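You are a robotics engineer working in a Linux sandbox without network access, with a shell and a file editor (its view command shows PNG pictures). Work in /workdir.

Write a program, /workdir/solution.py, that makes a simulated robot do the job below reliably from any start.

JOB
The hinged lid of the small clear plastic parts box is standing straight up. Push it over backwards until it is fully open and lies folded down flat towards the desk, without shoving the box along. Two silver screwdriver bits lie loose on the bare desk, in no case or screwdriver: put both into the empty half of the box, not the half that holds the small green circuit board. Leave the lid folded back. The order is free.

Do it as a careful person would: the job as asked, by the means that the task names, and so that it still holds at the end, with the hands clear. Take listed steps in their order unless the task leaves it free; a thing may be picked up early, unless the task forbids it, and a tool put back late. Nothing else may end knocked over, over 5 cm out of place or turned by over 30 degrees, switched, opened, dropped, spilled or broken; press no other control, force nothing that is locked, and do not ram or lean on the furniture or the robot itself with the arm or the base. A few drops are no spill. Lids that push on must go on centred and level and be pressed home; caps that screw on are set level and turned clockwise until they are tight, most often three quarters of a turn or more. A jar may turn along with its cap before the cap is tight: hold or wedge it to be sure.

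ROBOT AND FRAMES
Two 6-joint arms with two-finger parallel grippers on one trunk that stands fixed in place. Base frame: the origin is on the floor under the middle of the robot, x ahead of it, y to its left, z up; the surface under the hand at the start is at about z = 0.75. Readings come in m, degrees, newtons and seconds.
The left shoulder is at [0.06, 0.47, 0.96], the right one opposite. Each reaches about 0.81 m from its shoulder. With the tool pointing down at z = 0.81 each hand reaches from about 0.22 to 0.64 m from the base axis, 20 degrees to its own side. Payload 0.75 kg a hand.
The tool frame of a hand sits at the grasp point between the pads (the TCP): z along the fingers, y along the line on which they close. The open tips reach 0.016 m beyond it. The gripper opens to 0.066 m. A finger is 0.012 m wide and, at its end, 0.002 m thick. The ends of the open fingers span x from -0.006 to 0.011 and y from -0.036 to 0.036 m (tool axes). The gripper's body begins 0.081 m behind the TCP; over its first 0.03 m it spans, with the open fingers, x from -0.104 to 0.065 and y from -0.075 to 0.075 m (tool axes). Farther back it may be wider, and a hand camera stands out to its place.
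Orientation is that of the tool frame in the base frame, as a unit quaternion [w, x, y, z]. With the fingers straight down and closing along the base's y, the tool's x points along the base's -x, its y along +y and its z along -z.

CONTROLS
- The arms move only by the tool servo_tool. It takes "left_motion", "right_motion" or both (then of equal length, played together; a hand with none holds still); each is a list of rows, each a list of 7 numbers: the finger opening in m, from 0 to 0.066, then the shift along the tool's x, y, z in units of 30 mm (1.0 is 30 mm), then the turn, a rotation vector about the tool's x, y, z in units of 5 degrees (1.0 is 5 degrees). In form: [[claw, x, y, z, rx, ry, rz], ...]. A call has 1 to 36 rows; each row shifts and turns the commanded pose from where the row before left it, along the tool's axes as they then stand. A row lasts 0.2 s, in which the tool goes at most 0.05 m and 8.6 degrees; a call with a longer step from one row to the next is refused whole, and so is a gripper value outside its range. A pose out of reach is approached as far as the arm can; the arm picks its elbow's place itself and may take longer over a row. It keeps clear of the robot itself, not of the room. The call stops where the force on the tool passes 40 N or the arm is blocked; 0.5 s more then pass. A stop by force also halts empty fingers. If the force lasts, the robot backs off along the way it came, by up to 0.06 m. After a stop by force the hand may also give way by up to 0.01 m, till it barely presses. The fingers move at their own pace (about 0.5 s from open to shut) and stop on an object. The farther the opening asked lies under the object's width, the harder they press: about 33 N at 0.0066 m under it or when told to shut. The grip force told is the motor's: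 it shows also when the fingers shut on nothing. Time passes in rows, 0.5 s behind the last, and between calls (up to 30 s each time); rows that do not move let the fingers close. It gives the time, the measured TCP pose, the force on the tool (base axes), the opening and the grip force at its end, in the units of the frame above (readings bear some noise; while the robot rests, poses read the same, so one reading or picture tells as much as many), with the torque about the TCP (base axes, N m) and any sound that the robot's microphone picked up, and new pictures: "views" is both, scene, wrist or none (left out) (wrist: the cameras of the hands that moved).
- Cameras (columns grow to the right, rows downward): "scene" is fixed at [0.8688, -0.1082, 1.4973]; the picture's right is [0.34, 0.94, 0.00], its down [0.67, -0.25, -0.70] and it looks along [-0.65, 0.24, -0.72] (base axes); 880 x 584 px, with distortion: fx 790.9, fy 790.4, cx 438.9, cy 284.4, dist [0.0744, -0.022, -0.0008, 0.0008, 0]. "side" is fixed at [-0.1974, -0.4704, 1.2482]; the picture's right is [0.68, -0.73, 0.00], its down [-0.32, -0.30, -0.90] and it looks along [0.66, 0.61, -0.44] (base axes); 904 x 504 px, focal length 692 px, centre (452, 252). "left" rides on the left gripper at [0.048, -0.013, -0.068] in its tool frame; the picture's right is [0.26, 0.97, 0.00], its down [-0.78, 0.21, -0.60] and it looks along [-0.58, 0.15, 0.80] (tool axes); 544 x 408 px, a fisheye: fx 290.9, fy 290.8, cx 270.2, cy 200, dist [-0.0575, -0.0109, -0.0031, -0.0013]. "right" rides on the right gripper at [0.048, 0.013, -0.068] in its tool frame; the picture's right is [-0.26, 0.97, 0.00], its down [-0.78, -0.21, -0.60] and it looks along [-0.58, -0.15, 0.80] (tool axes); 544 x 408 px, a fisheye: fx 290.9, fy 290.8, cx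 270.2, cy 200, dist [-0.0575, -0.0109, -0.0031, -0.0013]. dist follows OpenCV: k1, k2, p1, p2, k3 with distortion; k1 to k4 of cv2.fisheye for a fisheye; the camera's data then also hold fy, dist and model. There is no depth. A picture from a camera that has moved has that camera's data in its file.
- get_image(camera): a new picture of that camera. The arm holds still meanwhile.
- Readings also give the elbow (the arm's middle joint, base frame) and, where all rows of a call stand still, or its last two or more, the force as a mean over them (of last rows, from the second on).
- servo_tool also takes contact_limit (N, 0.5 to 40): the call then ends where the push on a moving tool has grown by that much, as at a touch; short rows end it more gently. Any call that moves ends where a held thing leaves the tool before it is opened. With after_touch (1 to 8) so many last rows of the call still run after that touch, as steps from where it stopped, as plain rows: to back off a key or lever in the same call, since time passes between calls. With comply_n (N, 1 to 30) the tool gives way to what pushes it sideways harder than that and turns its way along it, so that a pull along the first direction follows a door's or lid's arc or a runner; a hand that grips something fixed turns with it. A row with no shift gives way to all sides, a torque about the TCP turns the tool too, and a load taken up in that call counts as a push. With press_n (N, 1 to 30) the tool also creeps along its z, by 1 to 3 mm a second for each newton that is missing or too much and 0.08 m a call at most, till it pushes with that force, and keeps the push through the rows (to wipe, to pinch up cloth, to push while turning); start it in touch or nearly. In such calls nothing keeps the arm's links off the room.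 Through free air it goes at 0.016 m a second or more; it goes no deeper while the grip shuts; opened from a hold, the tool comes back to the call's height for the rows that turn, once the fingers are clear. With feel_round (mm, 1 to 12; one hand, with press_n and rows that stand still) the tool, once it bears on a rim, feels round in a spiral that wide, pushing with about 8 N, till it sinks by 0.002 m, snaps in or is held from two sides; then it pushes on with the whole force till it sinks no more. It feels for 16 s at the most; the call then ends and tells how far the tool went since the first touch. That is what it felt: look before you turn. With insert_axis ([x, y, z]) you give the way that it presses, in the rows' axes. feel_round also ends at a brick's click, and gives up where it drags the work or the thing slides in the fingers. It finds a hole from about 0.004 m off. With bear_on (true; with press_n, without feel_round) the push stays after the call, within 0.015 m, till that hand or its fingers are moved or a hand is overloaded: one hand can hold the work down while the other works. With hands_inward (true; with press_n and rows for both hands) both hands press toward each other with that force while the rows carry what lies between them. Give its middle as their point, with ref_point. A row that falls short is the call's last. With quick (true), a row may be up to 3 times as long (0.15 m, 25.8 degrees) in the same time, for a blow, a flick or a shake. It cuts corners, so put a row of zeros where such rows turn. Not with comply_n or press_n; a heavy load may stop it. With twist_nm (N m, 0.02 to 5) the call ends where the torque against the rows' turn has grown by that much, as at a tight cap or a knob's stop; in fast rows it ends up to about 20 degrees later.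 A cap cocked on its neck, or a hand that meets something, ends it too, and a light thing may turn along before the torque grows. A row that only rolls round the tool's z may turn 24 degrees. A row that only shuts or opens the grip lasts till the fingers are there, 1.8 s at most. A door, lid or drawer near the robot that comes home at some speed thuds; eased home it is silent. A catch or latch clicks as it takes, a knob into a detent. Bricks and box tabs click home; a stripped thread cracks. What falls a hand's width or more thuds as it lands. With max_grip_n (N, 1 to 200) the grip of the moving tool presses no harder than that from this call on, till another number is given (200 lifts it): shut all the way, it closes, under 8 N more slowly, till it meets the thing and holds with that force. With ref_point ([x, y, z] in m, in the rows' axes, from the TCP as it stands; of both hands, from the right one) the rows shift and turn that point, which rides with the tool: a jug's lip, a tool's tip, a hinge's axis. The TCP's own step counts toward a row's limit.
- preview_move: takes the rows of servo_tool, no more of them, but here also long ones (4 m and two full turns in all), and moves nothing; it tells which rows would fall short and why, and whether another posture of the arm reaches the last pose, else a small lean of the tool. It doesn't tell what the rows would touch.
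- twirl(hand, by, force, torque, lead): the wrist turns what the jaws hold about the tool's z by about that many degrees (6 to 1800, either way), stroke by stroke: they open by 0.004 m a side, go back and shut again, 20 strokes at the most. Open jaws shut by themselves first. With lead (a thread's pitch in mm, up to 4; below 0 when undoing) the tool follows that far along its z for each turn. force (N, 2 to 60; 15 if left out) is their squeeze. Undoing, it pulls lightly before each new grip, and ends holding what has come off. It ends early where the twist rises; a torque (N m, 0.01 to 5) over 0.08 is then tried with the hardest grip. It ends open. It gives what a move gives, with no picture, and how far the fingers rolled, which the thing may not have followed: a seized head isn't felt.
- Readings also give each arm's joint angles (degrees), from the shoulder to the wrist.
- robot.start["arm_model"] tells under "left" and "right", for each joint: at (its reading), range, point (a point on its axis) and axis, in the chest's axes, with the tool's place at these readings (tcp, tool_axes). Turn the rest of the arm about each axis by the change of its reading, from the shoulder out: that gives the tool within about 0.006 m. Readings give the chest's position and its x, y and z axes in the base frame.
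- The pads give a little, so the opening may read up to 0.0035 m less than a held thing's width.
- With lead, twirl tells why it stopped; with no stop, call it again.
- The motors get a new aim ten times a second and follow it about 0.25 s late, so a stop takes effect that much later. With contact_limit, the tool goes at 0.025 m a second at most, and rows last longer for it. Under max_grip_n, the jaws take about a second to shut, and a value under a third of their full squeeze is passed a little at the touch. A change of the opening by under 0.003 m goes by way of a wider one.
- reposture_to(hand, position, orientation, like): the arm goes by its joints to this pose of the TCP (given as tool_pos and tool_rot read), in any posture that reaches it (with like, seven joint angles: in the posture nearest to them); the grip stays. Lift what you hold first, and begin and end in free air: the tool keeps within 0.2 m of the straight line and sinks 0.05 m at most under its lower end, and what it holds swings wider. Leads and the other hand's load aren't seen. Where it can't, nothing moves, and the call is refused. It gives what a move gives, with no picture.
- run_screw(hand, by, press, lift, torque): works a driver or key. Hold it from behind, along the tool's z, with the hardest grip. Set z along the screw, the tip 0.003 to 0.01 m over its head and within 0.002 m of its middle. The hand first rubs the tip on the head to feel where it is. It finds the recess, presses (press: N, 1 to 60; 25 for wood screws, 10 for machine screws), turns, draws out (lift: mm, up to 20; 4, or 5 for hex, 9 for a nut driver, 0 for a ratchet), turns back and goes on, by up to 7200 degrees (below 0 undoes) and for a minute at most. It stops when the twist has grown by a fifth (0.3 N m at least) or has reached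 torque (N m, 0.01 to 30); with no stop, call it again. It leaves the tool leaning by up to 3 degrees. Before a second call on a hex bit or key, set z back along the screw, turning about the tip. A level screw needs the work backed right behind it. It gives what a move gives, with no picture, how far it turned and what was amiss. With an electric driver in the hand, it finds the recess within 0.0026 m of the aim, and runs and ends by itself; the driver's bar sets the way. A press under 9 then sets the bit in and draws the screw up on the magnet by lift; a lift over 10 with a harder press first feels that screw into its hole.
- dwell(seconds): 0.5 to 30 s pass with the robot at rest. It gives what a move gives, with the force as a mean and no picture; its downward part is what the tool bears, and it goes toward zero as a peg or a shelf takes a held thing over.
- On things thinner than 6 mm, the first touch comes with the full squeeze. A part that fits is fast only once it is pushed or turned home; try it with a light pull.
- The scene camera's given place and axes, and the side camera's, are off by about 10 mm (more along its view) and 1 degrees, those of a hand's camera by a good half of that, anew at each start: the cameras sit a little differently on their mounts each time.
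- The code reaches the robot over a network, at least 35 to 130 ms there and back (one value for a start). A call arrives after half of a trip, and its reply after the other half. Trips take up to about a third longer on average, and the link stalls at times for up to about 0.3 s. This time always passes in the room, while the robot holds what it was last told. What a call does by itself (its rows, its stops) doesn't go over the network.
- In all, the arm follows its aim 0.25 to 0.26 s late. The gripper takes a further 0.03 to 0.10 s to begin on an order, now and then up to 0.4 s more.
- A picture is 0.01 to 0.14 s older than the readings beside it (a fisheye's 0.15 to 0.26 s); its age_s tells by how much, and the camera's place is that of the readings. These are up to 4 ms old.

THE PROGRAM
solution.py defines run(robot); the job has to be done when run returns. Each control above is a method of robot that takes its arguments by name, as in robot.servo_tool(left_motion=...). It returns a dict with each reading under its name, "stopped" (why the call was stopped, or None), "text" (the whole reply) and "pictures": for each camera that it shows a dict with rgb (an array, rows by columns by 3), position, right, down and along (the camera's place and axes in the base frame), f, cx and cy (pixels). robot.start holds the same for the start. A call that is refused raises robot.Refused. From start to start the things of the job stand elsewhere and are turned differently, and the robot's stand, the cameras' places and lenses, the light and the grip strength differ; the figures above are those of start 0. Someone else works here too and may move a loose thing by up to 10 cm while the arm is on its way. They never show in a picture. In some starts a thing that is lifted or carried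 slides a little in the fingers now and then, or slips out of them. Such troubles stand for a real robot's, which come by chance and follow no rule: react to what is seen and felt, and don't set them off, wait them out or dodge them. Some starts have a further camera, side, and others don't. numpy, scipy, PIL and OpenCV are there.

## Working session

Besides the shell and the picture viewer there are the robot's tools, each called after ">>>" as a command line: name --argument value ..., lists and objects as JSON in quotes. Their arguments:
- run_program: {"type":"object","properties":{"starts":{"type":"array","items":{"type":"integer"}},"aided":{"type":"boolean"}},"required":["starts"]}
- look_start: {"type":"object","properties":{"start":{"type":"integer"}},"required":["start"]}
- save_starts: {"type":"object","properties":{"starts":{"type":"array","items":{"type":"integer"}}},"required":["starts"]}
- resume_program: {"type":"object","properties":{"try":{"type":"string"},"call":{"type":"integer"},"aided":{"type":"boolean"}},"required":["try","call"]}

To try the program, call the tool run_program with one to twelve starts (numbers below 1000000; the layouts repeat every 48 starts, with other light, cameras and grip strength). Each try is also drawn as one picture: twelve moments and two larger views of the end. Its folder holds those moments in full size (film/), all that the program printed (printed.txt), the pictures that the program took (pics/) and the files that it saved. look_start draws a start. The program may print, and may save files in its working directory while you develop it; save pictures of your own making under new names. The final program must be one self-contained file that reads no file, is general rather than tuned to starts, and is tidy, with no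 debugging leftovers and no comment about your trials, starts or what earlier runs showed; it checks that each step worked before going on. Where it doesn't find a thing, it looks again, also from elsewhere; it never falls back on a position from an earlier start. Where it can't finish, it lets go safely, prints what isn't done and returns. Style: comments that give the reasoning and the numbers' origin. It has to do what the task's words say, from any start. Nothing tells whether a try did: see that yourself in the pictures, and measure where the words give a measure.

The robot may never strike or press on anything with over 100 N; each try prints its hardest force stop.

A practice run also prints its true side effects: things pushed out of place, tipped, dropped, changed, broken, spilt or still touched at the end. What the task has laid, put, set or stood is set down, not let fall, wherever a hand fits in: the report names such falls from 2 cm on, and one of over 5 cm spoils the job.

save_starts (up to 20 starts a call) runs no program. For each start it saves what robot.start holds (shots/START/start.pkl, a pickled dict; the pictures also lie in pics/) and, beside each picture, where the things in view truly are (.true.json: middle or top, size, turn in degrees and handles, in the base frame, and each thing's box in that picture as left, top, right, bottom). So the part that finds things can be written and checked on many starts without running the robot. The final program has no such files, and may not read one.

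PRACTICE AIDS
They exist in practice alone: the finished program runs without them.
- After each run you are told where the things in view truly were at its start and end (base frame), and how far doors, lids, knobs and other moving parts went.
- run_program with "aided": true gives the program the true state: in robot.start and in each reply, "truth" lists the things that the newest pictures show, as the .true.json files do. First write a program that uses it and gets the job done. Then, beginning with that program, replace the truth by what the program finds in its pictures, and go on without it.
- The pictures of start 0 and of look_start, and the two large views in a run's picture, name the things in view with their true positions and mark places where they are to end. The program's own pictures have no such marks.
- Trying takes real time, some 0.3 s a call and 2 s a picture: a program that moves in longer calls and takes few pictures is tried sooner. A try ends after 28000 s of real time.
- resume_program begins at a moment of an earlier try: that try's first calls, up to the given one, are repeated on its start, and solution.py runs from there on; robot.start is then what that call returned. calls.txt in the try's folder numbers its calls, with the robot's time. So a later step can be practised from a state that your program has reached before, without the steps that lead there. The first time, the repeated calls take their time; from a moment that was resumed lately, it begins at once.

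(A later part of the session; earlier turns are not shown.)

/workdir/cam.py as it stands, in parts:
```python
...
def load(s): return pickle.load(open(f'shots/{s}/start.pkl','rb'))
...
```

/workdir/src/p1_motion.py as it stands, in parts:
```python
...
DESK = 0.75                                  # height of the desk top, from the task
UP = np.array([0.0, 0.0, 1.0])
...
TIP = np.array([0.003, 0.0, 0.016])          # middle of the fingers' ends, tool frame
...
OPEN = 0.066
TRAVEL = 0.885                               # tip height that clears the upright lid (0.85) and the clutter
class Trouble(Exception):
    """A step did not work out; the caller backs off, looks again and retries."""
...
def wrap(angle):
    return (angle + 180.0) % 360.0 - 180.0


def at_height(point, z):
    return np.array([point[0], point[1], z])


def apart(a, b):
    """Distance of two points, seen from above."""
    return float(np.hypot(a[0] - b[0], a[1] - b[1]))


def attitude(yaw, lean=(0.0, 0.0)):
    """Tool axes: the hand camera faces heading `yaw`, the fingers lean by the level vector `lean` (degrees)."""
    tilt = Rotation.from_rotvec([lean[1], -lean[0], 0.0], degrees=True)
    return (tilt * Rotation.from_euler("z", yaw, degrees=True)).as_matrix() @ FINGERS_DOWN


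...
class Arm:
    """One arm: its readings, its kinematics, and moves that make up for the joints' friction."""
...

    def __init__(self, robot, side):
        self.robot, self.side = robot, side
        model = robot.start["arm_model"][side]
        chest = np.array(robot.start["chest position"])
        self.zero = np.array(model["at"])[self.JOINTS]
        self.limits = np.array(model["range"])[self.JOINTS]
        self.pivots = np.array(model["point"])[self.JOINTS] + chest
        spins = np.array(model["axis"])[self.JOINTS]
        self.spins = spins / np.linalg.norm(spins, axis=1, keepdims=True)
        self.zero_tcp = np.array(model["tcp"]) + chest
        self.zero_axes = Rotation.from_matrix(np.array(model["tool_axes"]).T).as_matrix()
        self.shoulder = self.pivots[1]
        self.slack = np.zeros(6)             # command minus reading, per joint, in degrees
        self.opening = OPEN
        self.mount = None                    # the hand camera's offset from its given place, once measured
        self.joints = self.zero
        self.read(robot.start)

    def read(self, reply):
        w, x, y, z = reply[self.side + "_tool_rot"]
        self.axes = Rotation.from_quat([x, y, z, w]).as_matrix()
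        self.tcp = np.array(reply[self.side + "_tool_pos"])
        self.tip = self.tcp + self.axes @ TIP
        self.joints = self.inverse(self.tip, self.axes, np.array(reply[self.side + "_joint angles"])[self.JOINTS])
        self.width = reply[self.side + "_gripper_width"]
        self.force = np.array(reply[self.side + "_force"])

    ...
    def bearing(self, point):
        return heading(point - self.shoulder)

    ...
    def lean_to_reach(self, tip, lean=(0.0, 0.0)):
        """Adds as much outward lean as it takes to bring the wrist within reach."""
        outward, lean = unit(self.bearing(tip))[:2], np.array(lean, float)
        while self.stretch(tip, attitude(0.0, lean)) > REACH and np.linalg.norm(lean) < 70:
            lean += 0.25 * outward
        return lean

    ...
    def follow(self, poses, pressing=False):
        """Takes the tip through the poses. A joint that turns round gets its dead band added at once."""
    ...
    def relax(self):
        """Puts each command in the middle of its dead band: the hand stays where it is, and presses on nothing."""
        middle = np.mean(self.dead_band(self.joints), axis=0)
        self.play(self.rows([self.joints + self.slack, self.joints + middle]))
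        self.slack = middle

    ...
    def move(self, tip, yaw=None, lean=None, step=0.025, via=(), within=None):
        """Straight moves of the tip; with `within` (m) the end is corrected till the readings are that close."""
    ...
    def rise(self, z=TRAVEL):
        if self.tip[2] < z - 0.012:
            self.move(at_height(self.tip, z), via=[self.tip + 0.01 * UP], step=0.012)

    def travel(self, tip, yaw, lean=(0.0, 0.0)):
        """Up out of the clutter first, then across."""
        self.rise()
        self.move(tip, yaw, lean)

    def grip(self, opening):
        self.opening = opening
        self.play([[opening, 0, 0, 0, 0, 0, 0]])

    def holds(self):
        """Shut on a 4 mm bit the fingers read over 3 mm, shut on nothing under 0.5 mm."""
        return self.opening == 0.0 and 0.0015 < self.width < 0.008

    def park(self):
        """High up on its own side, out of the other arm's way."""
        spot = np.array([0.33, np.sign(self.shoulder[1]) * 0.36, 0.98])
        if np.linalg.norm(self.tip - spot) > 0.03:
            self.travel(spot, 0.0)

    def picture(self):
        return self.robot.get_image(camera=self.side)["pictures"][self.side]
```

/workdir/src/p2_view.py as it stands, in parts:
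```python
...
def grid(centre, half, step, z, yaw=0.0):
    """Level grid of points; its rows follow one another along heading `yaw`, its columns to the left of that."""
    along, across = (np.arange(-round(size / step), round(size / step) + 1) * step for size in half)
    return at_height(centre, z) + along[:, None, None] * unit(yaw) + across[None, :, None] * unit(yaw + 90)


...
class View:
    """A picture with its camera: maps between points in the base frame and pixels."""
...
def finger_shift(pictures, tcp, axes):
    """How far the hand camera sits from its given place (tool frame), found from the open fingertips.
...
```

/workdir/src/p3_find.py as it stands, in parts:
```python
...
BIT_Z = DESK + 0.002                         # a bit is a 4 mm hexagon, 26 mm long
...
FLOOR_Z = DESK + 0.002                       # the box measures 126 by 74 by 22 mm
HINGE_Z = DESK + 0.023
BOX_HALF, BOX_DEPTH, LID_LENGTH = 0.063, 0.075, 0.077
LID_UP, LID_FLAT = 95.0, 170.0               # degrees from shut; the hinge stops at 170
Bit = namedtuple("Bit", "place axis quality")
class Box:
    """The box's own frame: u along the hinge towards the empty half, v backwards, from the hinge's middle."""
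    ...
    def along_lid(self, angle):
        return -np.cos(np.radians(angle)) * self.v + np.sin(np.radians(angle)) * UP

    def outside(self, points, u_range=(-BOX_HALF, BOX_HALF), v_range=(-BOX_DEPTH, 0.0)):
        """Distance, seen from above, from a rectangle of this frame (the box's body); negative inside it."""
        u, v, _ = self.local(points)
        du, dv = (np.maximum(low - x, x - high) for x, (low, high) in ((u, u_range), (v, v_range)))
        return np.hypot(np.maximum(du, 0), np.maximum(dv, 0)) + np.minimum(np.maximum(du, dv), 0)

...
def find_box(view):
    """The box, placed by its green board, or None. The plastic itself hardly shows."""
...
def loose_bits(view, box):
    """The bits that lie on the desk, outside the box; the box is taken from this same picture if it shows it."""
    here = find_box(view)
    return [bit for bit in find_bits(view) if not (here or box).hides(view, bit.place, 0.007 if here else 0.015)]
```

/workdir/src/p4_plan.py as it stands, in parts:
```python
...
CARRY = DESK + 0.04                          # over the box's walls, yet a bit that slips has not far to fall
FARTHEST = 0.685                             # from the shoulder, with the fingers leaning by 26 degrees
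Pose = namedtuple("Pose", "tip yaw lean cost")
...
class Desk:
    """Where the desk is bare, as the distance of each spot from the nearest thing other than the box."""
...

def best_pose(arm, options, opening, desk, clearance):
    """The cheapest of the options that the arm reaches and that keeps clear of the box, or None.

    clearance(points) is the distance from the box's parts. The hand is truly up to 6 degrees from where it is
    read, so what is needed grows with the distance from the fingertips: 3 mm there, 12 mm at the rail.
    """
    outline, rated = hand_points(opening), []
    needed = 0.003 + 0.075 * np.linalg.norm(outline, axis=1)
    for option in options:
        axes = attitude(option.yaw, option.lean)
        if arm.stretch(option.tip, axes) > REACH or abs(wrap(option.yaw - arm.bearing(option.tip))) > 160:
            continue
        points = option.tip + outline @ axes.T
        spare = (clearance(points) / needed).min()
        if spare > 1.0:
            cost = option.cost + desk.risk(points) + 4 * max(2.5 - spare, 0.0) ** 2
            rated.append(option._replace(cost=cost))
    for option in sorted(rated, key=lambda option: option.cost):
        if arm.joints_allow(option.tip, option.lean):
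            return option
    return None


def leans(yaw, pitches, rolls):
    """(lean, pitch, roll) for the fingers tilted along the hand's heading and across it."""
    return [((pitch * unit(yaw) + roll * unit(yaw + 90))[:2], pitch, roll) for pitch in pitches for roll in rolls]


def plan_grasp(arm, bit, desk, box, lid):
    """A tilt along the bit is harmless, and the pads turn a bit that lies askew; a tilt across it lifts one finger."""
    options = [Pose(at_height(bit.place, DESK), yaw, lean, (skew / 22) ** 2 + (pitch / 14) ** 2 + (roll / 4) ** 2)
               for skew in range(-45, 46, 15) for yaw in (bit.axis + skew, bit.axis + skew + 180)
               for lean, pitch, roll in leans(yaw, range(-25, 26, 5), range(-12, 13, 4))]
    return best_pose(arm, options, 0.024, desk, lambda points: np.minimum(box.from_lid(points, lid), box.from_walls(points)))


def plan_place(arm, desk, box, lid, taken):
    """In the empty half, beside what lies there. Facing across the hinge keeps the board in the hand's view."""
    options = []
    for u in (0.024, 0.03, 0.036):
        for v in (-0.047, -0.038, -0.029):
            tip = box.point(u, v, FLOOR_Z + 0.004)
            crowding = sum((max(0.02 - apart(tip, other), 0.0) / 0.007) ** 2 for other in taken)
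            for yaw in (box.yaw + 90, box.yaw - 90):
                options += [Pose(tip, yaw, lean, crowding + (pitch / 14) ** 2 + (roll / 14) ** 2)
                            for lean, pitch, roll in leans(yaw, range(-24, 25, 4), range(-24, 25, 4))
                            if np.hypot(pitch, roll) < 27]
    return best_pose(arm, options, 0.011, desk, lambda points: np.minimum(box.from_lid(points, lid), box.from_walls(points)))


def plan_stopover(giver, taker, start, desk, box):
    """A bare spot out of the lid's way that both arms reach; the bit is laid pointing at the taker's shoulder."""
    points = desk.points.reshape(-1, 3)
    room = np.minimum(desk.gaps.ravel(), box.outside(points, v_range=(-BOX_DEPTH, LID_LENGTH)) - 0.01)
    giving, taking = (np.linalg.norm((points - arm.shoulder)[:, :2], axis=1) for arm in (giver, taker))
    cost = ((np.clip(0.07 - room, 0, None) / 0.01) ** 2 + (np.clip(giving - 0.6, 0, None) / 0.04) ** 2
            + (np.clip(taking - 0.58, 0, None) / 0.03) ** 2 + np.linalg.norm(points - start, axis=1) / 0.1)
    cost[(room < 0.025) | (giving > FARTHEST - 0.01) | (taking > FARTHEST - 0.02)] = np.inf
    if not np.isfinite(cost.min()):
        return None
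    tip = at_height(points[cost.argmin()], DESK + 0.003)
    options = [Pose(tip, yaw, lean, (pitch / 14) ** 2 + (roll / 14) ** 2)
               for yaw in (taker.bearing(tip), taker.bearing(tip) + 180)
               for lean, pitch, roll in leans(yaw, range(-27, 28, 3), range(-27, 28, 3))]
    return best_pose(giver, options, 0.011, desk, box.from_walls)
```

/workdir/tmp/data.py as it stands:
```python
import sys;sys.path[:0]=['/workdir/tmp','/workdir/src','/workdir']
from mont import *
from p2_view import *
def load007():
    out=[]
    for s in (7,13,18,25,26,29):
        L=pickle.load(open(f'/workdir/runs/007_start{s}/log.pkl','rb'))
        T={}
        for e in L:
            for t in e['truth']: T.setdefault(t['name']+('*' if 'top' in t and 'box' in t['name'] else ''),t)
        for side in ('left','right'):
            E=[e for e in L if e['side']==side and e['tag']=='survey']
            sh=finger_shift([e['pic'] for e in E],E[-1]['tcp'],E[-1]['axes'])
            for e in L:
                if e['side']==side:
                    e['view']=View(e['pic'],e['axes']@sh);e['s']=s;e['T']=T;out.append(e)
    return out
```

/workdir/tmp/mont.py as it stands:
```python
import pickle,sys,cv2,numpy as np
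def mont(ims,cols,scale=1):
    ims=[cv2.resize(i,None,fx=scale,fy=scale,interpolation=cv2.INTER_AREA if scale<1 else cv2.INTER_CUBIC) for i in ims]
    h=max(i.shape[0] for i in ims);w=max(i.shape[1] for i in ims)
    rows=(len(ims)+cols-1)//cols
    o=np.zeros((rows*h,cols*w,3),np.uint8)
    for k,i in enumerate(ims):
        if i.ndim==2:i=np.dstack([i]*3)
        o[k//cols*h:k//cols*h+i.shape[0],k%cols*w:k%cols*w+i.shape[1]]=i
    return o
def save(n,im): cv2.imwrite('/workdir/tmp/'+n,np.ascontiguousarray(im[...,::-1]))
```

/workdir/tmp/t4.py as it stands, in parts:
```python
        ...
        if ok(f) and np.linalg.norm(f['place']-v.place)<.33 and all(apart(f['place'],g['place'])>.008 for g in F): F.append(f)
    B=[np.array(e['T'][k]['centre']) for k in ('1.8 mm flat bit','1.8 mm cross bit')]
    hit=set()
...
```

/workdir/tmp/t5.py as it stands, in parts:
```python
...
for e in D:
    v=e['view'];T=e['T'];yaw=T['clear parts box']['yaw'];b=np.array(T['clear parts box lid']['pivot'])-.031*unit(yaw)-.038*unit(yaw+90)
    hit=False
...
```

```bash
cd /workdir && cat >> src/p3_find.py <<'E'


def bits_inside(view, box):
    """How many bits' worth of steel lies in the empty half, and where its blobs are."""
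    points = grid(box.empty_half, (0.04, 0.046), 0.001, FLOOR_Z + 0.002, box.yaw)
    return 0, []


def lid_angle(view, box):
    return None
E
cat > src/p5_job.py <<'E'
from p4_plan import *
# ---8<---

PUSH_RADIUS = 0.058                          # far out on the lid, where least force is needed, yet well short of its edge


class Job:
    """Looks, does the next thing that is still to be done, and looks again."""

    def __init__(self, robot):
        self.robot = robot
        self.arms = [Arm(robot, "left"), Arm(robot, "right")]
        self.box = self.desk = None
        self.lid = LID_UP
        self.leads = []                      # places where a loose bit was seen
        self.inside = []                     # places of the bits in the empty half

    # ---- looking

    def use(self, arm):
        for other in self.arms:
            if other is not arm:
                other.park()

    def nearest_arm(self, point):
        return min(self.arms, key=lambda arm: apart(arm.shoulder, point))

    def look(self, arm):
        return View(arm.picture(), arm.axes @ arm.mount)

    def survey(self):
        """Both hands go over the desk: finds the box, the loose bits and the bare wood."""
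        views = []
        for arm in self.arms:
            self.use(arm)
            arm.opening, side, shots = OPEN, np.sign(arm.shoulder[1]), []
            for x, y in ((0.25, 0.28), (0.37, 0.28), (0.49, 0.28), (0.49, 0.08), (0.37, 0.08), (0.25, 0.08)):
                arm.travel(np.array([x, side * y, 0.9]), 0.0)
                shots.append((arm.picture(), arm.axes))
            if arm.mount is None:
                arm.mount = finger_shift([picture for picture, _ in shots], arm.tcp, arm.axes)
            if arm.mount is None:
                raise Trouble(f"the {arm.side} camera doesn't show its fingertips")
            views += [View(picture, axes @ arm.mount) for picture, axes in shots]
        boxes = [(np.linalg.norm(box.board - view.place), box) for view in views if (box := find_box(view))]
        self.box = min(boxes, key=lambda pair: pair[0])[1] if boxes else self.box_from_afar()
        self.desk = Desk(views, self.box)
        # The hands' tilt errors put the same bit up to 3 cm apart in two pictures.
        sightings = sorted((bit for view in views for bit in loose_bits(view, self.box)), key=lambda bit: -bit.quality)
        self.leads = []
        for bit in sightings:
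            if all(apart(bit.place, lead.place) > 0.03 for lead in self.leads):
                self.leads.append(bit)

    def box_from_afar(self):
        box = find_box(View(self.robot.get_image(camera="scene")["pictures"]["scene"]))
        if box is None:
            raise Trouble("the box is not in sight")
        return box

    def facing_lid(self, arm):
        """The heading across the hinge, backwards if the wrist can roll that far."""
        backwards = self.box.yaw + 90
        return backwards if abs(wrap(backwards - arm.bearing(self.box.hinge))) < 150 else backwards + 180

    def inspect(self, arm):
        """Looks into the box from straight above; returns the picture."""
        self.use(arm)
        for _ in range(4):
            spot = self.box.point(0.0, -0.038, TRAVEL)
            arm.travel(spot, self.facing_lid(arm))
            view = self.look(arm)
            box = find_box(view)
            self.box = box or self.box_from_afar()
            if box and apart(box.point(0.0, -0.038, TRAVEL), spot) < 0.025:
                return view
        raise Trouble("the box doesn't show from above")

    def see_bit(self, arm, near, radius):
        bits = [bit for bit in loose_bits(self.look(arm), self.box) if apart(bit.place, near) < radius]
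        return max(bits, key=lambda bit: bit.quality, default=None)

    # ---- the lid

    def swing_lid(self, arm, angle):
        """Pushes the lid round its hinge with the shut fingertips."""
        self.inspect(arm)
        box, sense = self.box, np.sign(angle - self.lid)

        def contact(at):
            # While the lid leans towards the finger its edge meets the finger's side, 19 mm up. The finger
            # has to rise as that edge does, or the two jam and the box is shoved.
            if sense * (at - 90) < 0:
                point = box.hinge + LID_LENGTH * box.along_lid(at) - (LID_LENGTH - PUSH_RADIUS) * UP
            else:
                point = box.hinge + PUSH_RADIUS * box.along_lid(at)
            return point - sense * 0.007 * np.sin(np.radians(at)) * box.v

        arc = [contact(at) for at in np.linspace(self.lid, angle, 16)]
        start, end = arc[0] - sense * 0.028 * box.v, arc[-1]
        options = [Pose(end, yaw, lean, (pitch / 10) ** 2 + (roll / 10) ** 2) for yaw in [self.facing_lid(arm)]
                   for lean, pitch, roll in leans(yaw, range(-27, 28, 3), range(-27, 28, 3))]
        pose = best_pose(arm, options, 0.0, self.desk, lambda points: np.ones(len(points)))
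        if pose is None:
            raise Trouble("the lid is out of reach")
        arm.opening = 0.0
        arm.move(at_height(start, TRAVEL), pose.yaw, pose.lean)
        arm.move(start, pose.yaw, pose.lean, step=0.012, within=0.004)
        if angle == LID_FLAT:
            arm.move(end + 0.008 * UP, pose.yaw, pose.lean, step=0.006, via=arc[:-2])
            self.lower(arm, end + arm.overhang(pose) * UP, pose)
        else:
            arm.move(end, pose.yaw, pose.lean, step=0.006, via=arc[:-1])
            arm.move(end - sense * 0.015 * box.v + 0.01 * UP, step=0.006)
        self.lid = angle
        arm.rise()

    def in_lids_way(self, place):
        """Under the folded lid, or too close beside it for the fingers."""
        return self.box.outside(place, v_range=(0.0, LID_LENGTH)) < 0.035

    # ---- the bits

    def lower(self, arm, tip, pose):
        """The last millimetres down, in short steps: to that height, or till the fingers bear on something."""
        aim, stalls = arm.tip[2], 0
        while arm.tip[2] > tip[2] + 0.0006 and stalls < 2:
            before = arm.tip[2]
            aim = max(before - 0.0025, tip[2])
            arm.follow([(at_height(tip, aim), attitude(pose.yaw, arm.lean_to_reach(tip, pose.lean)))], pressing=True)
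            stalls = stalls + 1 if before - arm.tip[2] < 0.0004 else 0

    def pick(self, arm, lead):
        """Checks the lead from close by and picks the bit up. False if there is no bit."""
        self.use(arm)
        arm.opening = OPEN
        arm.travel(at_height(lead.place, TRAVEL), arm.bearing(lead.place))
        bit = self.see_bit(arm, lead.place, 0.04)
        if bit is None:
            return False
        pose = plan_grasp(arm, bit, self.desk, self.box, self.lid)
        if self.lid < LID_FLAT and (pose is None or pose.cost > 12):
            for angle in (60.0,):
                better = plan_grasp(arm, bit, self.desk, self.box, angle)
                if better and self.lid > angle and (pose is None or better.cost < pose.cost - 4):
                    self.swing_lid(arm, angle)
                    return self.pick(arm, bit)
        if pose is None:
            raise Trouble("the hand doesn't fit over the bit")
        arm.opening = 0.03
        arm.move(at_height(bit.place, TRAVEL), pose.yaw, pose.lean)
        # The hand's tilt error shifts what its camera sees by less and less as the fingertips come down to it.
        for height, radius in ((0.83, 0.03), (0.795, 0.02), (0.772, 0.012)):
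            arm.move(at_height(bit.place, height), pose.yaw, pose.lean, step=0.015)
            bit = self.see_bit(arm, bit.place, radius)
            if bit is None:
                raise Trouble("the bit is no longer where it was")
        arm.opening = 0.018 + 0.012 * abs(np.sin(np.radians(pose.yaw - bit.axis)))
        arm.move(at_height(bit.place, DESK + 0.009), pose.yaw, pose.lean, step=0.006, within=0.002)
        self.lower(arm, at_height(bit.place, DESK - 0.005), pose)
        arm.relax()
        arm.grip(0.0)
        arm.rise(CARRY)
        if not arm.holds():
            raise Trouble("the fingers missed the bit")
        return True

    def carry(self, arm, pose):
        way, low = self.desk.way(arm, arm.tip, pose.tip, self.box, self.lid)
        height = CARRY if low else TRAVEL
        arm.rise(height)
        way = [at_height(point, height) for point in way]
        arm.move(way[-1], pose.yaw, pose.lean, step=0.016, via=way[:-1])
        arm.move(at_height(pose.tip, CARRY), pose.yaw, pose.lean, step=0.016)
        if not arm.holds():
            raise Trouble("the bit slipped out")

    def set_down(self, arm, pose):
        arm.move(pose.tip + 0.022 * UP, pose.yaw, pose.lean, step=0.006, within=0.002)
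        arm.move(pose.tip + 0.006 * UP, pose.yaw, pose.lean, step=0.004)
        self.lower(arm, pose.tip, pose)
        arm.grip(0.007)
        arm.grip(0.011)
        arm.rise()

    def fetch(self, lead):
        """Takes one bit into the box, or, where this hand can't get there, to where the next step can."""
        able = [arm for arm in self.arms if apart(arm.shoulder, lead.place) < FARTHEST]
        if not able:
            return
        arm = min(able, key=lambda arm: max(apart(arm.shoulder, lead.place), apart(arm.shoulder, self.box.empty_half)))
        if not self.pick(arm, lead):
            return
        pose = plan_place(arm, self.desk, self.box, self.lid, self.inside) if self.lid >= LID_UP else None
        if pose is None:
            pose = plan_stopover(arm, self.nearest_arm(self.box.empty_half), arm.tip, self.desk, self.box)
            if pose is None:
                raise Trouble("there is no free spot for the bit")
            self.carry(arm, pose)
            self.set_down(arm, pose)
            self.leads.insert(0, lead._replace(place=at_height(pose.tip, BIT_Z)))
            return
        self.carry(arm, pose)
        box = find_box(self.look(arm))
        if box is None:
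            raise Trouble("the box is no longer where it was")
        self.box = box
        pose = plan_place(arm, self.desk, self.box, self.lid, self.inside)
        if pose is None:
            raise Trouble("the hand doesn't fit into the box")
        arm.move(at_height(pose.tip, CARRY), pose.yaw, pose.lean, step=0.01)
        self.set_down(arm, pose)
        self.inside.append(pose.tip)
        arm.opening = OPEN
        self.inspect(arm)

    def work(self):
        self.survey()
        for _ in range(8):
            if len(self.inside) == 2 and self.lid == LID_FLAT:
                break
            first = [lead for lead in self.leads if self.lid < LID_FLAT and self.in_lids_way(lead.place)]
            if self.lid < LID_FLAT and not first:
                arm = self.nearest_arm(self.box.point(0.0, 0.02, HINGE_Z))
                arm.opening = OPEN
                self.swing_lid(arm, LID_FLAT)
                arm.opening = OPEN
                self.inspect(arm)
            elif self.leads:
                lead = (first or self.leads)[0]
                self.leads = [other for other in self.leads if other is not lead]
                self.fetch(lead)
        for arm in self.arms:
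            arm.park()
E
python - <<'E'
s=open('/workdir/src/p1_motion.py').read()
s=s.replace('''    def holds(self):''','''    def overhang(self, pose):
        """How much lower than their middle the tilted fingertips reach."""
        return 0.005 * abs(attitude(pose.yaw, pose.lean)[2, 0]) + 0.002 * abs(attitude(pose.yaw, pose.lean)[2, 1])

    def holds(self):''')
open('/workdir/src/p1_motion.py','w').write(s)
E
cat > src/dev.py <<'E'
"""dev harness: logs calls, pictures (jpeg-free pickles) and truth"""
import sys,pickle,traceback,functools,time
import numpy as np
import p5_job as J
from p5_job import *
LOG=open('dev.txt','w');PICS=[];stack=[];state={'truth':{},'t':0}
def log(*a): print('%6.1f'%state['t'],' '*len(stack),*a,file=LOG,flush=True)
def fmt(x):
    if isinstance(x,Arm): return x.side
    if isinstance(x,Bit): return 'Bit(%s ax%.0f q%.2f)'%(fmt(x.place[:2]),x.axis,x.quality)
    if isinstance(x,Pose): return 'Pose(%s yaw%.0f lean%s c%.1f)'%(fmt(x.tip),wrap(x.yaw),np.round(x.lean),x.cost)
    if isinstance(x,Box): return 'Box(%s %.0f)'%(fmt(x.hinge[:2]),x.yaw)
    if isinstance(x,np.ndarray): return '['+' '.join('%.4f'%v for v in x.ravel()[:4])+']'
    if isinstance(x,(list,tuple)): return '['+', '.join(fmt(v) for v in x[:8])+']'
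    if isinstance(x,(float,np.floating)): return '%.3f'%x
    if isinstance(x,(View,Desk,Job)) or callable(x): return ''
    return str(x)
def trace(owner,name,args=True):
    f=getattr(owner,name)
    @functools.wraps(f)
    def g(*a,**k):
        if args: log('>',name,' '.join(fmt(x) for x in a))
        stack.append(name)
        try: r=f(*a,**k)
        except Exception as e:
            stack.pop();log('!',name,repr(e)[:200]);raise
        stack.pop()
        if name=='survey': log('<survey',fmt(a[0].box),fmt(a[0].leads),[fmt(x.mount) for x in a[0].arms])
        elif name=='inspect': log('<inspect',fmt(a[0].box))
        elif r is not None or not args: log('<',name,fmt(r))
        return r
    setattr(owner,name,g)
class Spy:
    def __init__(s,r): s.r=r;s.start=r.start;s.Refused=r.Refused;s.note(r.start);s.last={}
    def note(s,rep):
        for t in rep.get('truth') or []:
            state['truth'][t['name']+('*' if 'top' in t and 'box' in t['name'] else '')]=t
    def servo_tool(s,**k):
        rep=s.r.servo_tool(**k);state['t']=rep['time_s'];side='left' if 'left_motion' in k else 'right'
        w,x,y,z=rep[side+'_tool_rot'];R=Rotation.from_quat([x,y,z,w]).as_matrix();tip=np.array(rep[side+'_tool_pos'])+R@TIP
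        s.last[side]=(np.array(rep[side+'_tool_pos']),R)
        if stack and stack[-1]!='survey' or rep['stopped']: log('.',side[0],fmt(tip),'w%.4f'%rep[side+'_gripper_width'],rep[side+'_force'],rep['stopped'] or '',rep.get('sound') or '')
        return rep
    def get_image(s,camera):
        rep=s.r.get_image(camera=camera);s.note(rep)
        T={k:v for k,v in state['truth'].items() if '1.8' in k or 'box' in k or 'board' in k}
        arm={a.side:a for a in state['job'].arms}.get(camera)
        p=dict(rep['pictures'][camera]);p['rgb']=cv2.imencode('.png',p['rgb'])[1]
        PICS.append(dict(pic=p,cam=camera,stack=list(stack),T=T,t=state['t'],pose=s.last.get(camera),mount=arm and arm.mount,lid=state['job'].lid))
        if rep.get('truth') and stack and stack[-1]!='survey':
            g=lambda n,k:T.get(n,{}).get(k)
            log('pic',len(PICS)-1,'lid',g('clear parts box lid','now'),g('clear parts box lid','pivot'),g('clear parts box','yaw'),'f',g('1.8 mm flat bit','centre'),'c',g('1.8 mm cross bit','centre'))
        elif stack and stack[-1]!='survey': log('pic',len(PICS)-1)
        return rep
    def __getattr__(s,n): return getattr(s.r,n)
for n,f in list(vars(Job).items()):
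    if callable(f) and n not in ('__init__','use','nearest_arm','look','facing_lid','in_lids_way','work') and not n.startswith('_'): trace(Job,n)
for n in ('plan_grasp','plan_place','plan_stopover','best_pose','lid_angle','bits_inside'):
    if hasattr(J,n): trace(J,n,False)
def run(robot):
    spy=Spy(robot);job=Job(spy);state['job']=job
    try: job.work()
    except Exception: print(traceback.format_exc()[-400:]);log(traceback.format_exc())
    pickle.dump(PICS,open('pics.pkl','wb'))
E
cat > solution.py <<'E'
import sys; sys.path.insert(0,'/workdir/src')
from dev import run
E
cd tmp && python -c "
from data import *
from p5_job import *
import time
D=load007()
for s in (7,13,18,25,26,29):
    V=[e['view'] for e in D if e['s']==s and e['tag']=='survey'];t=time.time()
    B=[b for v in V if (b:=find_box(v))]
    box=B[0] if B else find_box([e['view'] for e in D if e['s']==s and e['tag']=='box'][0])
    d=Desk(V,box);S=sorted((b for v in V for b in loose_bits(v,box)),key=lambda b:-b.quality)
    print(s,len(B),[(b.place[:2].round(3).tolist(),round(float(b.quality),2)) for b in S],time.time()-t)
"
```

```text
7 2 [([0.273, -0.167], 0.17), ([0.295, -0.159], 0.17), ([0.566, 0.486], 0.16), ([0.506, 0.266], 0.12), ([0.5, 0.268], 0.05)] 0.6579773426055908
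13 2 [([0.558, 0.254], 0.17), ([0.349, -0.173], 0.14), ([0.562, 0.249], 0.13), ([0.346, -0.176], 0.12), ([0.478, -0.247], 0.1), ([0.555, 0.248], 0.08), ([0.379, 0.012], 0.03), ([0.519, 0.232], 0.03)] 0.628319263458252
18 2 [([0.293, -0.189], 0.17), ([0.558, 0.368], 0.16), ([0.663, -0.077], 0.15), ([0.588, 0.006], 0.12), ([0.302, -0.185], 0.1), ([0.507, 0.265], 0.08), ([0.498, 0.261], 0.07), ([0.407, -0.098], 0.06), ([0.503, 0.286], 0.04)] 0.6634683609008789
25 2 [([0.302, -0.132], 0.18), ([0.308, -0.124], 0.15), ([0.465, 0.238], 0.13), ([0.501, 0.296], 0.13), ([0.301, -0.126], 0.11), ([0.454, -0.197], 0.05), ([0.461, 0.189], 0.05), ([0.673, 0.056], 0.03)] 0.6305255889892578
26 2 [([0.557, 0.242], 0.17), ([0.558, 0.236], 0.16), ([0.357, -0.169], 0.14), ([0.354, -0.171], 0.12), ([0.557, 0.231], 0.09), ([0.694, 0.392], 0.02)] 0.6283135414123535
29 3 [([0.399, -0.216], 0.16), ([0.641, 0.452], 0.16), ([0.39, -0.217], 0.15), ([0.605, 0.193], 0.14), ([0.392, -0.22], 0.13), ([0.674, 0.161], 0.11), ([0.594, 0.187], 0.07), ([0.56, 0.136], 0.06), ([0.649, 0.416], 0.02)] 0.6428835391998291
```

>>> run_program --starts '[7,13]' --aided true

```text
start 7: the program ran to its end; ended at 137 s after 92 calls; force stops 0; side effects: none; picture: runs/008_start7/film.png
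truly, at the start (base frame, m): clear parts box lid middle [0.31, -0.054, 0.811], turned to 94.0 degrees (shut 0.0, open 170.0); 1.8 mm flat bit middle [0.299, -0.177, 0.752], turned -60.0 degrees; clear parts box top [0.334, -0.099, 0.752], turned -7.0 degrees; 1.8 mm cross bit middle [0.506, 0.254, 0.752], turned 174.0 degrees; clear parts box middle [0.304, -0.095, 0.761], turned -7.0 degrees; spare motor board middle [0.274, -0.09, 0.755], turned 83.0 degrees; soldering station middle [0.335, -0.3, 0.796], turned 90.0 degrees; temperature dial middle [0.403, -0.28, 0.775], turned to -0.0 degrees (shut -60.0, open 60.0); rear right second propeller blade middle [0.263, 0.214, 0.8], turned to -0.0 degrees (shut 0.0, open 360.0); soldering station power button middle [0.395, -0.331, 0.783], slid to -0.0 (shut 0.0, open 0.002); rear right first propeller blade middle [0.289, 0.248, 0.8], turned to 0.0 degrees (shut 0.0, open 360.0); rear right motor middle [0.262, 0.247, 0.794], turned to 0.0 degrees (shut 0.0, open 360.0); front right second propeller blade middle [0.396, 0.232, 0.821], turned to -0.0 degrees (shut 0.0, open 360.0); soldering iron middle [0.528, -0.223, 0.787], turned -90.0 degrees; soldering iron stand middle [0.521, -0.222, 0.777], turned -90.0 degrees; tool roll pocket flap middle [0.327, 0.091, 0.758], turned to -0.0 degrees (shut 150.0, open 0.0)
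truly, at the end (base frame, m): clear parts box lid middle [0.315, -0.019, 0.78], turned to 170.0 degrees (shut 0.0, open 170.0); 1.8 mm flat bit middle [0.326, -0.101, 0.754], turned 172.0 degrees; clear parts box top [0.334, -0.099, 0.752], turned -8.0 degrees; 1.8 mm cross bit middle [0.506, 0.254, 0.752], turned 174.0 degrees; eject pin middle [0.454, 0.235, 0.751], turned 77.0 degrees; 2.2 mm cross bit middle [0.479, 0.192, 0.755], turned -162.0 degrees; screw of the spare propeller blade middle [0.575, 0.264, 0.752], turned -90.0 degrees; spare propeller blade middle [0.577, 0.235, 0.751], turned to 0.0 degrees (shut 0.0, open 360.0); front right first propeller blade middle [0.413, 0.27, 0.821], turned to -0.0 degrees (shut 0.0, open 360.0); 3.5 mm hex bit middle [0.455, 0.171, 0.765], turned -61.0 degrees; spare propeller blade middle [0.571, 0.316, 0.751], turned to -0.0 degrees (shut 0.0, open 360.0); 3.4 mm hex bit middle [0.458, 0.165, 0.765], turned -61.0 degrees; 3.4 mm hex bit middle [0.461, 0.159, 0.765], turned -61.0 degrees; front right second propeller blade middle [0.396, 0.232, 0.821], turned to -0.0 degrees (shut 0.0, open 360.0); 3.3 mm hex bit middle [0.464, 0.154, 0.765], turned -61.0 degrees; 3.3 mm hex bit middle [0.468, 0.148, 0.765], turned -61.0 degrees
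truly, parts that move: clear parts box lid turns from 0 (shut) to 170 (open) degrees: 94 at the start, 94 to 170 on the way, 170 at the end; temperature dial turns from -60 (shut) to 60 (open) degrees: -0 at the start, -0 to -0 on the way, -0 at the end; rear right second propeller blade turns from 0 (shut) to 360 (open) degrees: -0 at the start, -0 to -0 on the way, -0 at the end; soldering station power button slides from 0 (shut) to 2 (open) mm: -0 at the start, -0 to -0 on the way, -0 at the end; rear right first propeller blade turns from 0 (shut) to 360 (open) degrees: 0 at the start, 0 to 0 on the way, 0 at the end; rear right motor turns from 0 (shut) to 360 (open) degrees: 0 at the start, 0 to 0 on the way, 0 at the end; front right second propeller blade turns from 0 (shut) to 360 (open) degrees: -0 at the start, -0 to -0 on the way, -0 at the end; tool roll pocket flap turns from 150 (shut) to 0 (open) degrees: -0 at the start, -0 to -0 on the way, -0 at the end
 24, in g
    try: r=f(*a,**k)
           ~^^^^^^^^
  File "/workdir/src/p5_job.py", line 192, in fetch
    if not self.pick(arm, lead):
           ~~~~~~~~~^^^^^^^^^^^
  File "/workdir/src/dev.py", line 24, in g
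    try: r=f(*a,**k)
           ~^^^^^^^^
  File "/workdir/src/p5_job.py", line 165, in pick
    raise Trouble("the fingers missed the bit")
p1_motion.Trouble: the fingers missed the bit

start 13: the program ran to its end; ended at 167 s after 109 calls; force stops 0; side effects: none; picture: runs/008_start13/film.png
truly, at the start (base frame, m): clear parts box lid middle [0.369, 0.002, 0.811], turned to 95.1 degrees (shut 0.0, open 170.0); 1.8 mm flat bit middle [0.349, -0.177, 0.752], turned -60.0 degrees; clear parts box top [0.382, -0.047, 0.752], turned -21.0 degrees; 1.8 mm cross bit middle [0.556, 0.254, 0.752], turned 174.0 degrees; front right second propeller blade middle [0.446, 0.232, 0.821], turned to -0.0 degrees (shut 0.0, open 360.0); rear right first propeller blade middle [0.339, 0.248, 0.8], turned to 0.0 degrees (shut 0.0, open 360.0); screw of the rear right second propeller blade middle [0.316, 0.24, 0.801], turned -90.0 degrees; rear right second propeller blade middle [0.313, 0.214, 0.8], turned to -0.0 degrees (shut 0.0, open 360.0); screw of the rear right first propeller blade middle [0.311, 0.248, 0.801], turned -90.0 degrees; front right motor middle [0.438, 0.262, 0.815], turned to 0.0 degrees (shut 0.0, open 360.0); rear right motor middle [0.312, 0.247, 0.794], turned to 0.0 degrees (shut 0.0, open 360.0); clear parts box middle [0.354, -0.037, 0.761], turned -21.0 degrees; front right first propeller blade middle [0.463, 0.27, 0.821], turned to -0.0 degrees (shut 0.0, open 360.0); front right drone arm middle [0.432, 0.276, 0.801], turned to 0.0 degrees (shut 0.0, open 100.0); spare motor board middle [0.326, -0.024, 0.755], turned 70.0 degrees; rear right drone arm middle [0.323, 0.269, 0.785], turned to 0.0 degrees (shut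 0.0, open 100.0)
truly, at the end (base frame, m): clear parts box lid middle [0.381, 0.035, 0.78], turned to 170.0 degrees (shut 0.0, open 170.0); 1.8 mm flat bit middle [0.386, -0.036, 0.754], turned -21.0 degrees; clear parts box top [0.383, -0.047, 0.752], turned -20.0 degrees; 1.8 mm cross bit middle [0.384, -0.055, 0.754], turned 161.0 degrees; front left second propeller blade middle [0.409, 0.41, 0.821], turned to 0.0 degrees (shut 0.0, open 360.0); front left first propeller blade middle [0.41, 0.419, 0.819], turned to 0.0 degrees (shut 0.0, open 360.0); rear left first propeller blade middle [0.302, 0.402, 0.799], turned to 0.0 degrees (shut 0.0, open 360.0); chipped propeller blade middle [0.283, 0.398, 0.8], turned to -0.0 degrees (shut 0.0, open 360.0); camera drone middle [0.387, 0.345, 0.789], turned -87.0 degrees; front left motor middle [0.421, 0.438, 0.814], turned to -0.0 degrees (shut 0.0, open 360.0); rear left motor middle [0.292, 0.427, 0.793], turned to 0.0 degrees (shut 0.0, open 360.0); soldering station middle [0.385, -0.3, 0.796], turned 90.0 degrees; rear left drone arm middle [0.307, 0.409, 0.784], turned to 0.0 degrees (shut 0.0, open 100.0); front left drone arm middle [0.417, 0.424, 0.8], turned to 0.0 degrees (shut 0.0, open 100.0); rear right first propeller blade middle [0.339, 0.248, 0.8], turned to 0.0 degrees (shut 0.0, open 360.0); 6 mm nut driver bit middle [0.3, 0.357, 0.767], turned -89.0 degrees
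truly, parts that move: clear parts box lid turns from 0 (shut) to 170 (open) degrees: 95.1 at the start, 95.1 to 170 on the way, 170 at the end; front right second propeller blade turns from 0 (shut) to 360 (open) degrees: -0 at the start, -0 to -0 on the way, -0 at the end; rear right first propeller blade turns from 0 (shut) to 360 (open) degrees: 0 at the start, 0 to 0 on the way, 0 at the end; rear right second propeller blade turns from 0 (shut) to 360 (open) degrees: -0 at the start, -0 to -0 on the way, -0 at the end; front right motor turns from 0 (shut) to 360 (open) degrees: 0 at the start, 0 to 0 on the way, 0 at the end; rear right motor turns from 0 (shut) to 360 (open) degrees: 0 at the start, 0 to 0 on the way, 0 at the end; front right first propeller blade turns from 0 (shut) to 360 (open) degrees: -0 at the start, -0 to -0 on the way, -0 at the end; front right drone arm turns from 0 (shut) to 100 (open) degrees: 0 at the start, 0 to 0 on the way, 0 at the end
```

```bash
cd /workdir && sed -n '1,200p' runs/008_start7/dev.txt | grep -v "^ *File\|\^\^\|Traceback" | cut -c1-170 | head -125
```

```text
   0.0  > survey 
  35.0  <survey Box([0.2926 -0.0557] -13) [Bit([0.2716 -0.1709] ax-156 q0.18), Bit([0.5024 0.2624] ax87 q0.14), Bit([0.4234 0.4480] ax99 q0.14), Bit([0.4776 0.2078] ax115
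  35.0  > swing_lid  right 170.000
  35.0   > inspect  right
  39.5    . r [0.2861 -0.0918 0.8888] w0.0659 [-5.9, -7.5, 1.8]  
  39.5    pic 12 lid 94.0 [0.309, -0.057, 0.773] -7.0 f [0.299, -0.177, 0.752] c [0.506, 0.254, 0.752]
  39.5   <inspect Box([0.2955 -0.0509] -13)
  39.5   < best_pose Pose([0.3079 0.0037 0.7831] yaw77 lean[-2.  4.] c0.7)
  41.3   . r [0.2888 -0.0825 0.8842] w0.0000 [-9.2, -15.0, -0.9]  
  43.3   . r [0.2897 -0.0786 0.8336] w0.0000 [2.4, 4.4, 6.5]  
  47.8   . r [0.3049 0.0035 0.7880] w0.0000 [-11.4, -21.5, 2.0]  
  47.8   > lower  right [0.3079 0.0037 0.7834] Pose([0.3079 0.0037 0.7831] yaw77 lean[-2.  4.] c0.7)
  49.0    . r [0.3088 0.0042 0.7859] w0.0000 [-10.6, -17.1, 4.0]  
  50.4    . r [0.3098 0.0036 0.7843] w0.0000 [-4.4, -6.3, 3.2]  
  51.6    . r [0.3093 0.0059 0.7846] w0.0000 [11.5, 19.2, -3.1]  
  52.8    . r [0.3091 0.0056 0.7850] w0.0000 [9.1, 14.5, -4.5]  
  55.6   . r [0.3095 0.0062 0.8803] w0.0000 [-1.0, -3.1, -8.2]  
  55.6  > inspect  right
  57.5   . r [0.2862 -0.0857 0.8882] w0.0660 [10.2, 18.8, -1.5]  
  57.5   pic 13 lid 170.0 [0.31, -0.057, 0.773] -8.0 f [0.299, -0.177, 0.752] c [0.506, 0.254, 0.752]
  57.5  <inspect Box([0.2951 -0.0518] -13)
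  57.5  > fetch  Bit([0.2716 -0.1709] ax-156 q0.18)
  57.5   > pick  right Bit([0.2716 -0.1709] ax-156 q0.18)
  59.5    . r [0.2722 -0.1714 0.8863] w0.0660 [9.2, 14.4, -1.9]  
  59.5    > see_bit  right [0.2716 -0.1709 0.7520] 0.040
  59.5     pic 14 lid 170.0 [0.31, -0.057, 0.773] -8.0 f [0.299, -0.177, 0.752] c [0.506, 0.254, 0.752]
  59.5    < see_bit Bit([0.2830 -0.1712] ax-156 q0.18)
  59.5    < plan_grasp Pose([0.2830 -0.1712 0.7500] yaw-156 lean[ 0. -0.] c1.4)
  65.9    . r [0.2848 -0.1699 0.8851] w0.0299 [-4.6, -3.9, -0.4]  
  67.8    . r [0.2834 -0.1710 0.8311] w0.0299 [2.3, 2.8, 6.6]  
  67.8    > see_bit  right [0.2830 -0.1712 0.7520] 0.030
  67.8     pic 15 lid 170.0 [0.31, -0.057, 0.773] -8.0 f [0.299, -0.177, 0.752] c [0.506, 0.254, 0.752]
  67.8    < see_bit Bit([0.2907 -0.1750] ax-157 q0.17)
  69.5    . r [0.2895 -0.1735 0.7951] w0.0299 [1.4, 2.5, 6.3]  
  69.5    > see_bit  right [0.2907 -0.1750 0.7520] 0.020
  69.5     pic 16 lid 170.0 [0.31, -0.057, 0.773] -8.0 f [0.299, -0.177, 0.752] c [0.506, 0.254, 0.752]
  69.5    < see_bit Bit([0.2938 -0.1778] ax-157 q0.17)
  71.1    . r [0.2926 -0.1794 0.7710] w0.0299 [0.4, 1.7, 5.7]  
  71.1    > see_bit  right [0.2938 -0.1778 0.7520] 0.012
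  71.1     pic 17 lid 170.0 [0.31, -0.057, 0.773] -8.0 f [0.299, -0.177, 0.752] c [0.506, 0.254, 0.752]
  71.1    < see_bit Bit([0.2967 -0.1802] ax-157 q0.17)
  73.0    . r [0.2978 -0.1783 0.7592] w0.0187 [-6.2, -6.4, 5.5]  
  74.2    . r [0.2961 -0.1824 0.7572] w0.0187 [8.4, 11.9, -8.1]  
  75.4    . r [0.2954 -0.1815 0.7591] w0.0187 [7.9, 9.5, -8.2]  
  75.4    > lower  right [0.2967 -0.1802 0.7450] Pose([0.2830 -0.1712 0.7500] yaw-156 lean[ 0. -0.] c1.4)
  76.6     . r [0.2956 -0.1811 0.7568] w0.0187 [-8.2, -9.2, 5.7]  
  77.8     . r [0.2963 -0.1806 0.7543] w0.0187 [-7.1, -8.3, 5.1]  
  79.0     . r [0.2965 -0.1800 0.7530] w0.0187 [-8.1, -8.4, 7.5]  
  80.2     . r [0.2975 -0.1789 0.7531] w0.0189 [-11.2, -11.1, 5.8]  
  81.4     . r [0.2986 -0.1777 0.7530] w0.0191 [-2.3, -2.6, 4.6]  
  82.5    . r [0.2990 -0.1776 0.7530] w0.0191 [3.2, 6.7, -3.6]  
  83.7    . r [0.2989 -0.1780 0.7530] w0.0037 [1.1, 1.5, 0.5]  
  85.5    . r [0.2981 -0.1797 0.7873] w0.0037 [-2.2, -2.2, -10.2]  
  85.5   < pick True
  85.5   < plan_place Pose([0.3154 -0.0957 0.7560] yaw77 lean[0. 0.] c0.0)
  85.5   > carry  right Pose([0.3154 -0.0957 0.7560] yaw77 lean[0. 0.] c0.0)
  91.2    . r [0.3158 -0.0950 0.7924] w0.0037 [-4.9, -7.6, 2.3]  
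  92.4    . r [0.3160 -0.0946 0.7911] w0.0037 [1.5, 2.4, 5.7]  
  92.4   pic 18 lid 170.0 [0.31, -0.057, 0.773] -8.0 f [0.32, -0.089, 0.79] c [0.506, 0.254, 0.752]
  92.4   < plan_place Pose([0.3234 -0.1060 0.7560] yaw76 lean[0. 0.] c0.0)
  94.3   . r [0.3214 -0.1074 0.7867] w0.0037 [11.1, 15.5, -5.5]  
  94.3   > set_down  right Pose([0.3234 -0.1060 0.7560] yaw76 lean[0. 0.] c0.0)
  95.7    . r [0.3259 -0.1061 0.7807] w0.0037 [-8.8, -12.8, 5.0]  
  96.9    . r [0.3247 -0.1075 0.7773] w0.0037 [3.8, 3.5, 5.3]  
  98.1    . r [0.3226 -0.1062 0.7791] w0.0037 [-5.5, -9.6, 2.6]  
 100.1    . r [0.3235 -0.1048 0.7613] w0.0037 [1.7, 2.7, 4.6]  
 100.1    > lower  right [0.3234 -0.1060 0.7560] Pose([0.3234 -0.1060 0.7560] yaw76 lean[0. 0.] c0.0)
 101.3     . r [0.3230 -0.1056 0.7584] w0.0037 [-0.1, 0.4, 4.2]  
 102.5     . r [0.3221 -0.1069 0.7564] w0.0037 [-8.4, -11.2, 4.7]  
 103.7    . r [0.3220 -0.1071 0.7556] w0.0072 [-9.6, -13.6, 3.2]  
 104.7    . r [0.3222 -0.1068 0.7557] w0.0110 [-7.2, -11.0, 4.0]  
 107.9    . r [0.3224 -0.1090 0.8828] w0.0110 [-2.3, -1.9, -9.8]  
 107.9   > inspect  right
 109.3    . r [0.2967 -0.0906 0.8861] w0.0660 [-1.7, -2.7, -8.6]  
 109.3    pic 19 lid 170.0 [0.31, -0.057, 0.773] -8.0 f [0.326, -0.101, 0.754] c [0.506, 0.254, 0.752]
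 109.3   <inspect Box([0.2963 -0.0494] -13)
 109.3  > fetch  Bit([0.5024 0.2624] ax87 q0.14)
 109.3   > pick  left Bit([0.5024 0.2624] ax87 q0.14)
 113.1    . r [0.3314 -0.3561 0.9776] w0.0660 [12.9, 5.5, 1.4]  
 115.9    . l [0.5031 0.2625 0.8859] w0.0661 [-16.6, 8.1, -1.8]  
 115.9    > see_bit  left [0.5024 0.2624 0.7520] 0.040
 115.9     pic 20 lid 170.0 [0.31, -0.057, 0.773] -8.0 f [0.326, -0.101, 0.754] c [0.506, 0.254, 0.752]
 115.9    < see_bit Bit([0.5024 0.2614] ax88 q0.16)
 115.9    < plan_grasp Pose([0.5024 0.2614 0.7500] yaw-92 lean[-0. -5.] c1.4)
 119.6    . l [0.5035 0.2629 0.8842] w0.0301 [14.4, -7.3, -2.9]  
 121.4    . l [0.5029 0.2594 0.8320] w0.0301 [3.2, -1.3, 5.0]  
 121.4    > see_bit  left [0.5024 0.2614 0.7520] 0.030
 121.4     pic 21 lid 170.0 [0.31, -0.057, 0.773] -8.0 f [0.326, -0.101, 0.754] c [0.506, 0.254, 0.752]
 121.4    < see_bit Bit([0.5046 0.2595] ax87 q0.17)
 123.2    . l [0.5032 0.2584 0.7943] w0.0301 [4.2, -0.4, 5.1]  
 123.2    > see_bit  left [0.5046 0.2595 0.7520] 0.020
 123.2     pic 22 lid 170.0 [0.31, -0.057, 0.773] -8.0 f [0.326, -0.101, 0.754] c [0.506, 0.254, 0.752]
 123.2    < see_bit Bit([0.5055 0.2571] ax87 q0.16)
 124.7    . l [0.5060 0.2562 0.7721] w0.0301 [-13.8, 5.4, 3.6]  
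 124.7    > see_bit  left [0.5055 0.2571 0.7520] 0.012
 124.7     pic 23 lid 170.0 [0.31, -0.057, 0.773] -8.0 f [0.326, -0.101, 0.754] c [0.506, 0.254, 0.752]
 124.7    < see_bit Bit([0.5064 0.2539] ax86 q0.17)
 126.7    . l [0.5060 0.2533 0.7586] w0.0180 [2.1, -1.2, 4.4]  
 126.7    > lower  left [0.5064 0.2539 0.7450] Pose([0.5024 0.2614 0.7500] yaw-92 lean[-0. -5.] c1.4)
 127.9     . l [0.5062 0.2529 0.7572] w0.0180 [-11.9, 6.2, 4.3]  
 129.1     . l [0.5060 0.2524 0.7565] w0.0180 [-11.2, 5.9, 3.7]  
 130.3     . l [0.5064 0.2525 0.7556] w0.0180 [-14.0, 7.3, 3.9]  
 131.5     . l [0.5072 0.2521 0.7555] w0.0180 [0.0, -0.7, 3.8]  
 132.7     . l [0.5088 0.2535 0.7551] w0.0180 [-2.4, 0.2, 3.2]  
 133.7    . l [0.5085 0.2540 0.7549] w0.0180 [1.8, -0.7, -2.3]  
 134.9    . l [0.5082 0.2542 0.7553] w0.0002 [-6.2, 3.1, -1.6]  
 136.5    . l [0.5079 0.2543 0.7880] w0.0002 [-2.1, 0.9, -8.9]  
 136.5   ! pick Trouble('the fingers missed the bit')
 136.5  ! fetch Trouble('the fingers missed the bit')
    try: job.work()
    self.fetch(lead)
    try: r=f(*a,**k)
    if not self.pick(arm, lead):
    try: r=f(*a,**k)
    raise Trouble("the fingers missed the bit")
p1_motion.Trouble: the fingers missed the bit
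```

```bash
cd /workdir && cat >> tmp/data.py <<'E'
import glob
def loadrun(d):
    P=pickle.load(open(d+'/pics.pkl','rb'))
    mounts={p['cam']:p['mount'] for p in P if p['mount'] is not None}
    for i,p in enumerate(P):
        p['pic']['rgb']=cv2.imdecode(p['pic']['rgb'],1);p['i']=i;p['run']=d.split('/')[-1]
        p['shift']=p['pose'][1]@mounts[p['cam']] if p['cam'] in mounts else np.zeros(3)
    return P
def view(p): return View(p['pic'],p['shift'])
E
cd tmp && python -c "
from data import *
from p5_job import *
ims=[]
for r in ('008_start7','008_start13'):
    for p in loadrun('/workdir/runs/'+r):
        if p['stack'][-1] in ('inspect','fetch'): ims.append(p['pic']['rgb'][:300,60:480])
save('a.png',mont(ims[:4]+ims[5:],3,1.3))
"
```

```text
(no output)
```

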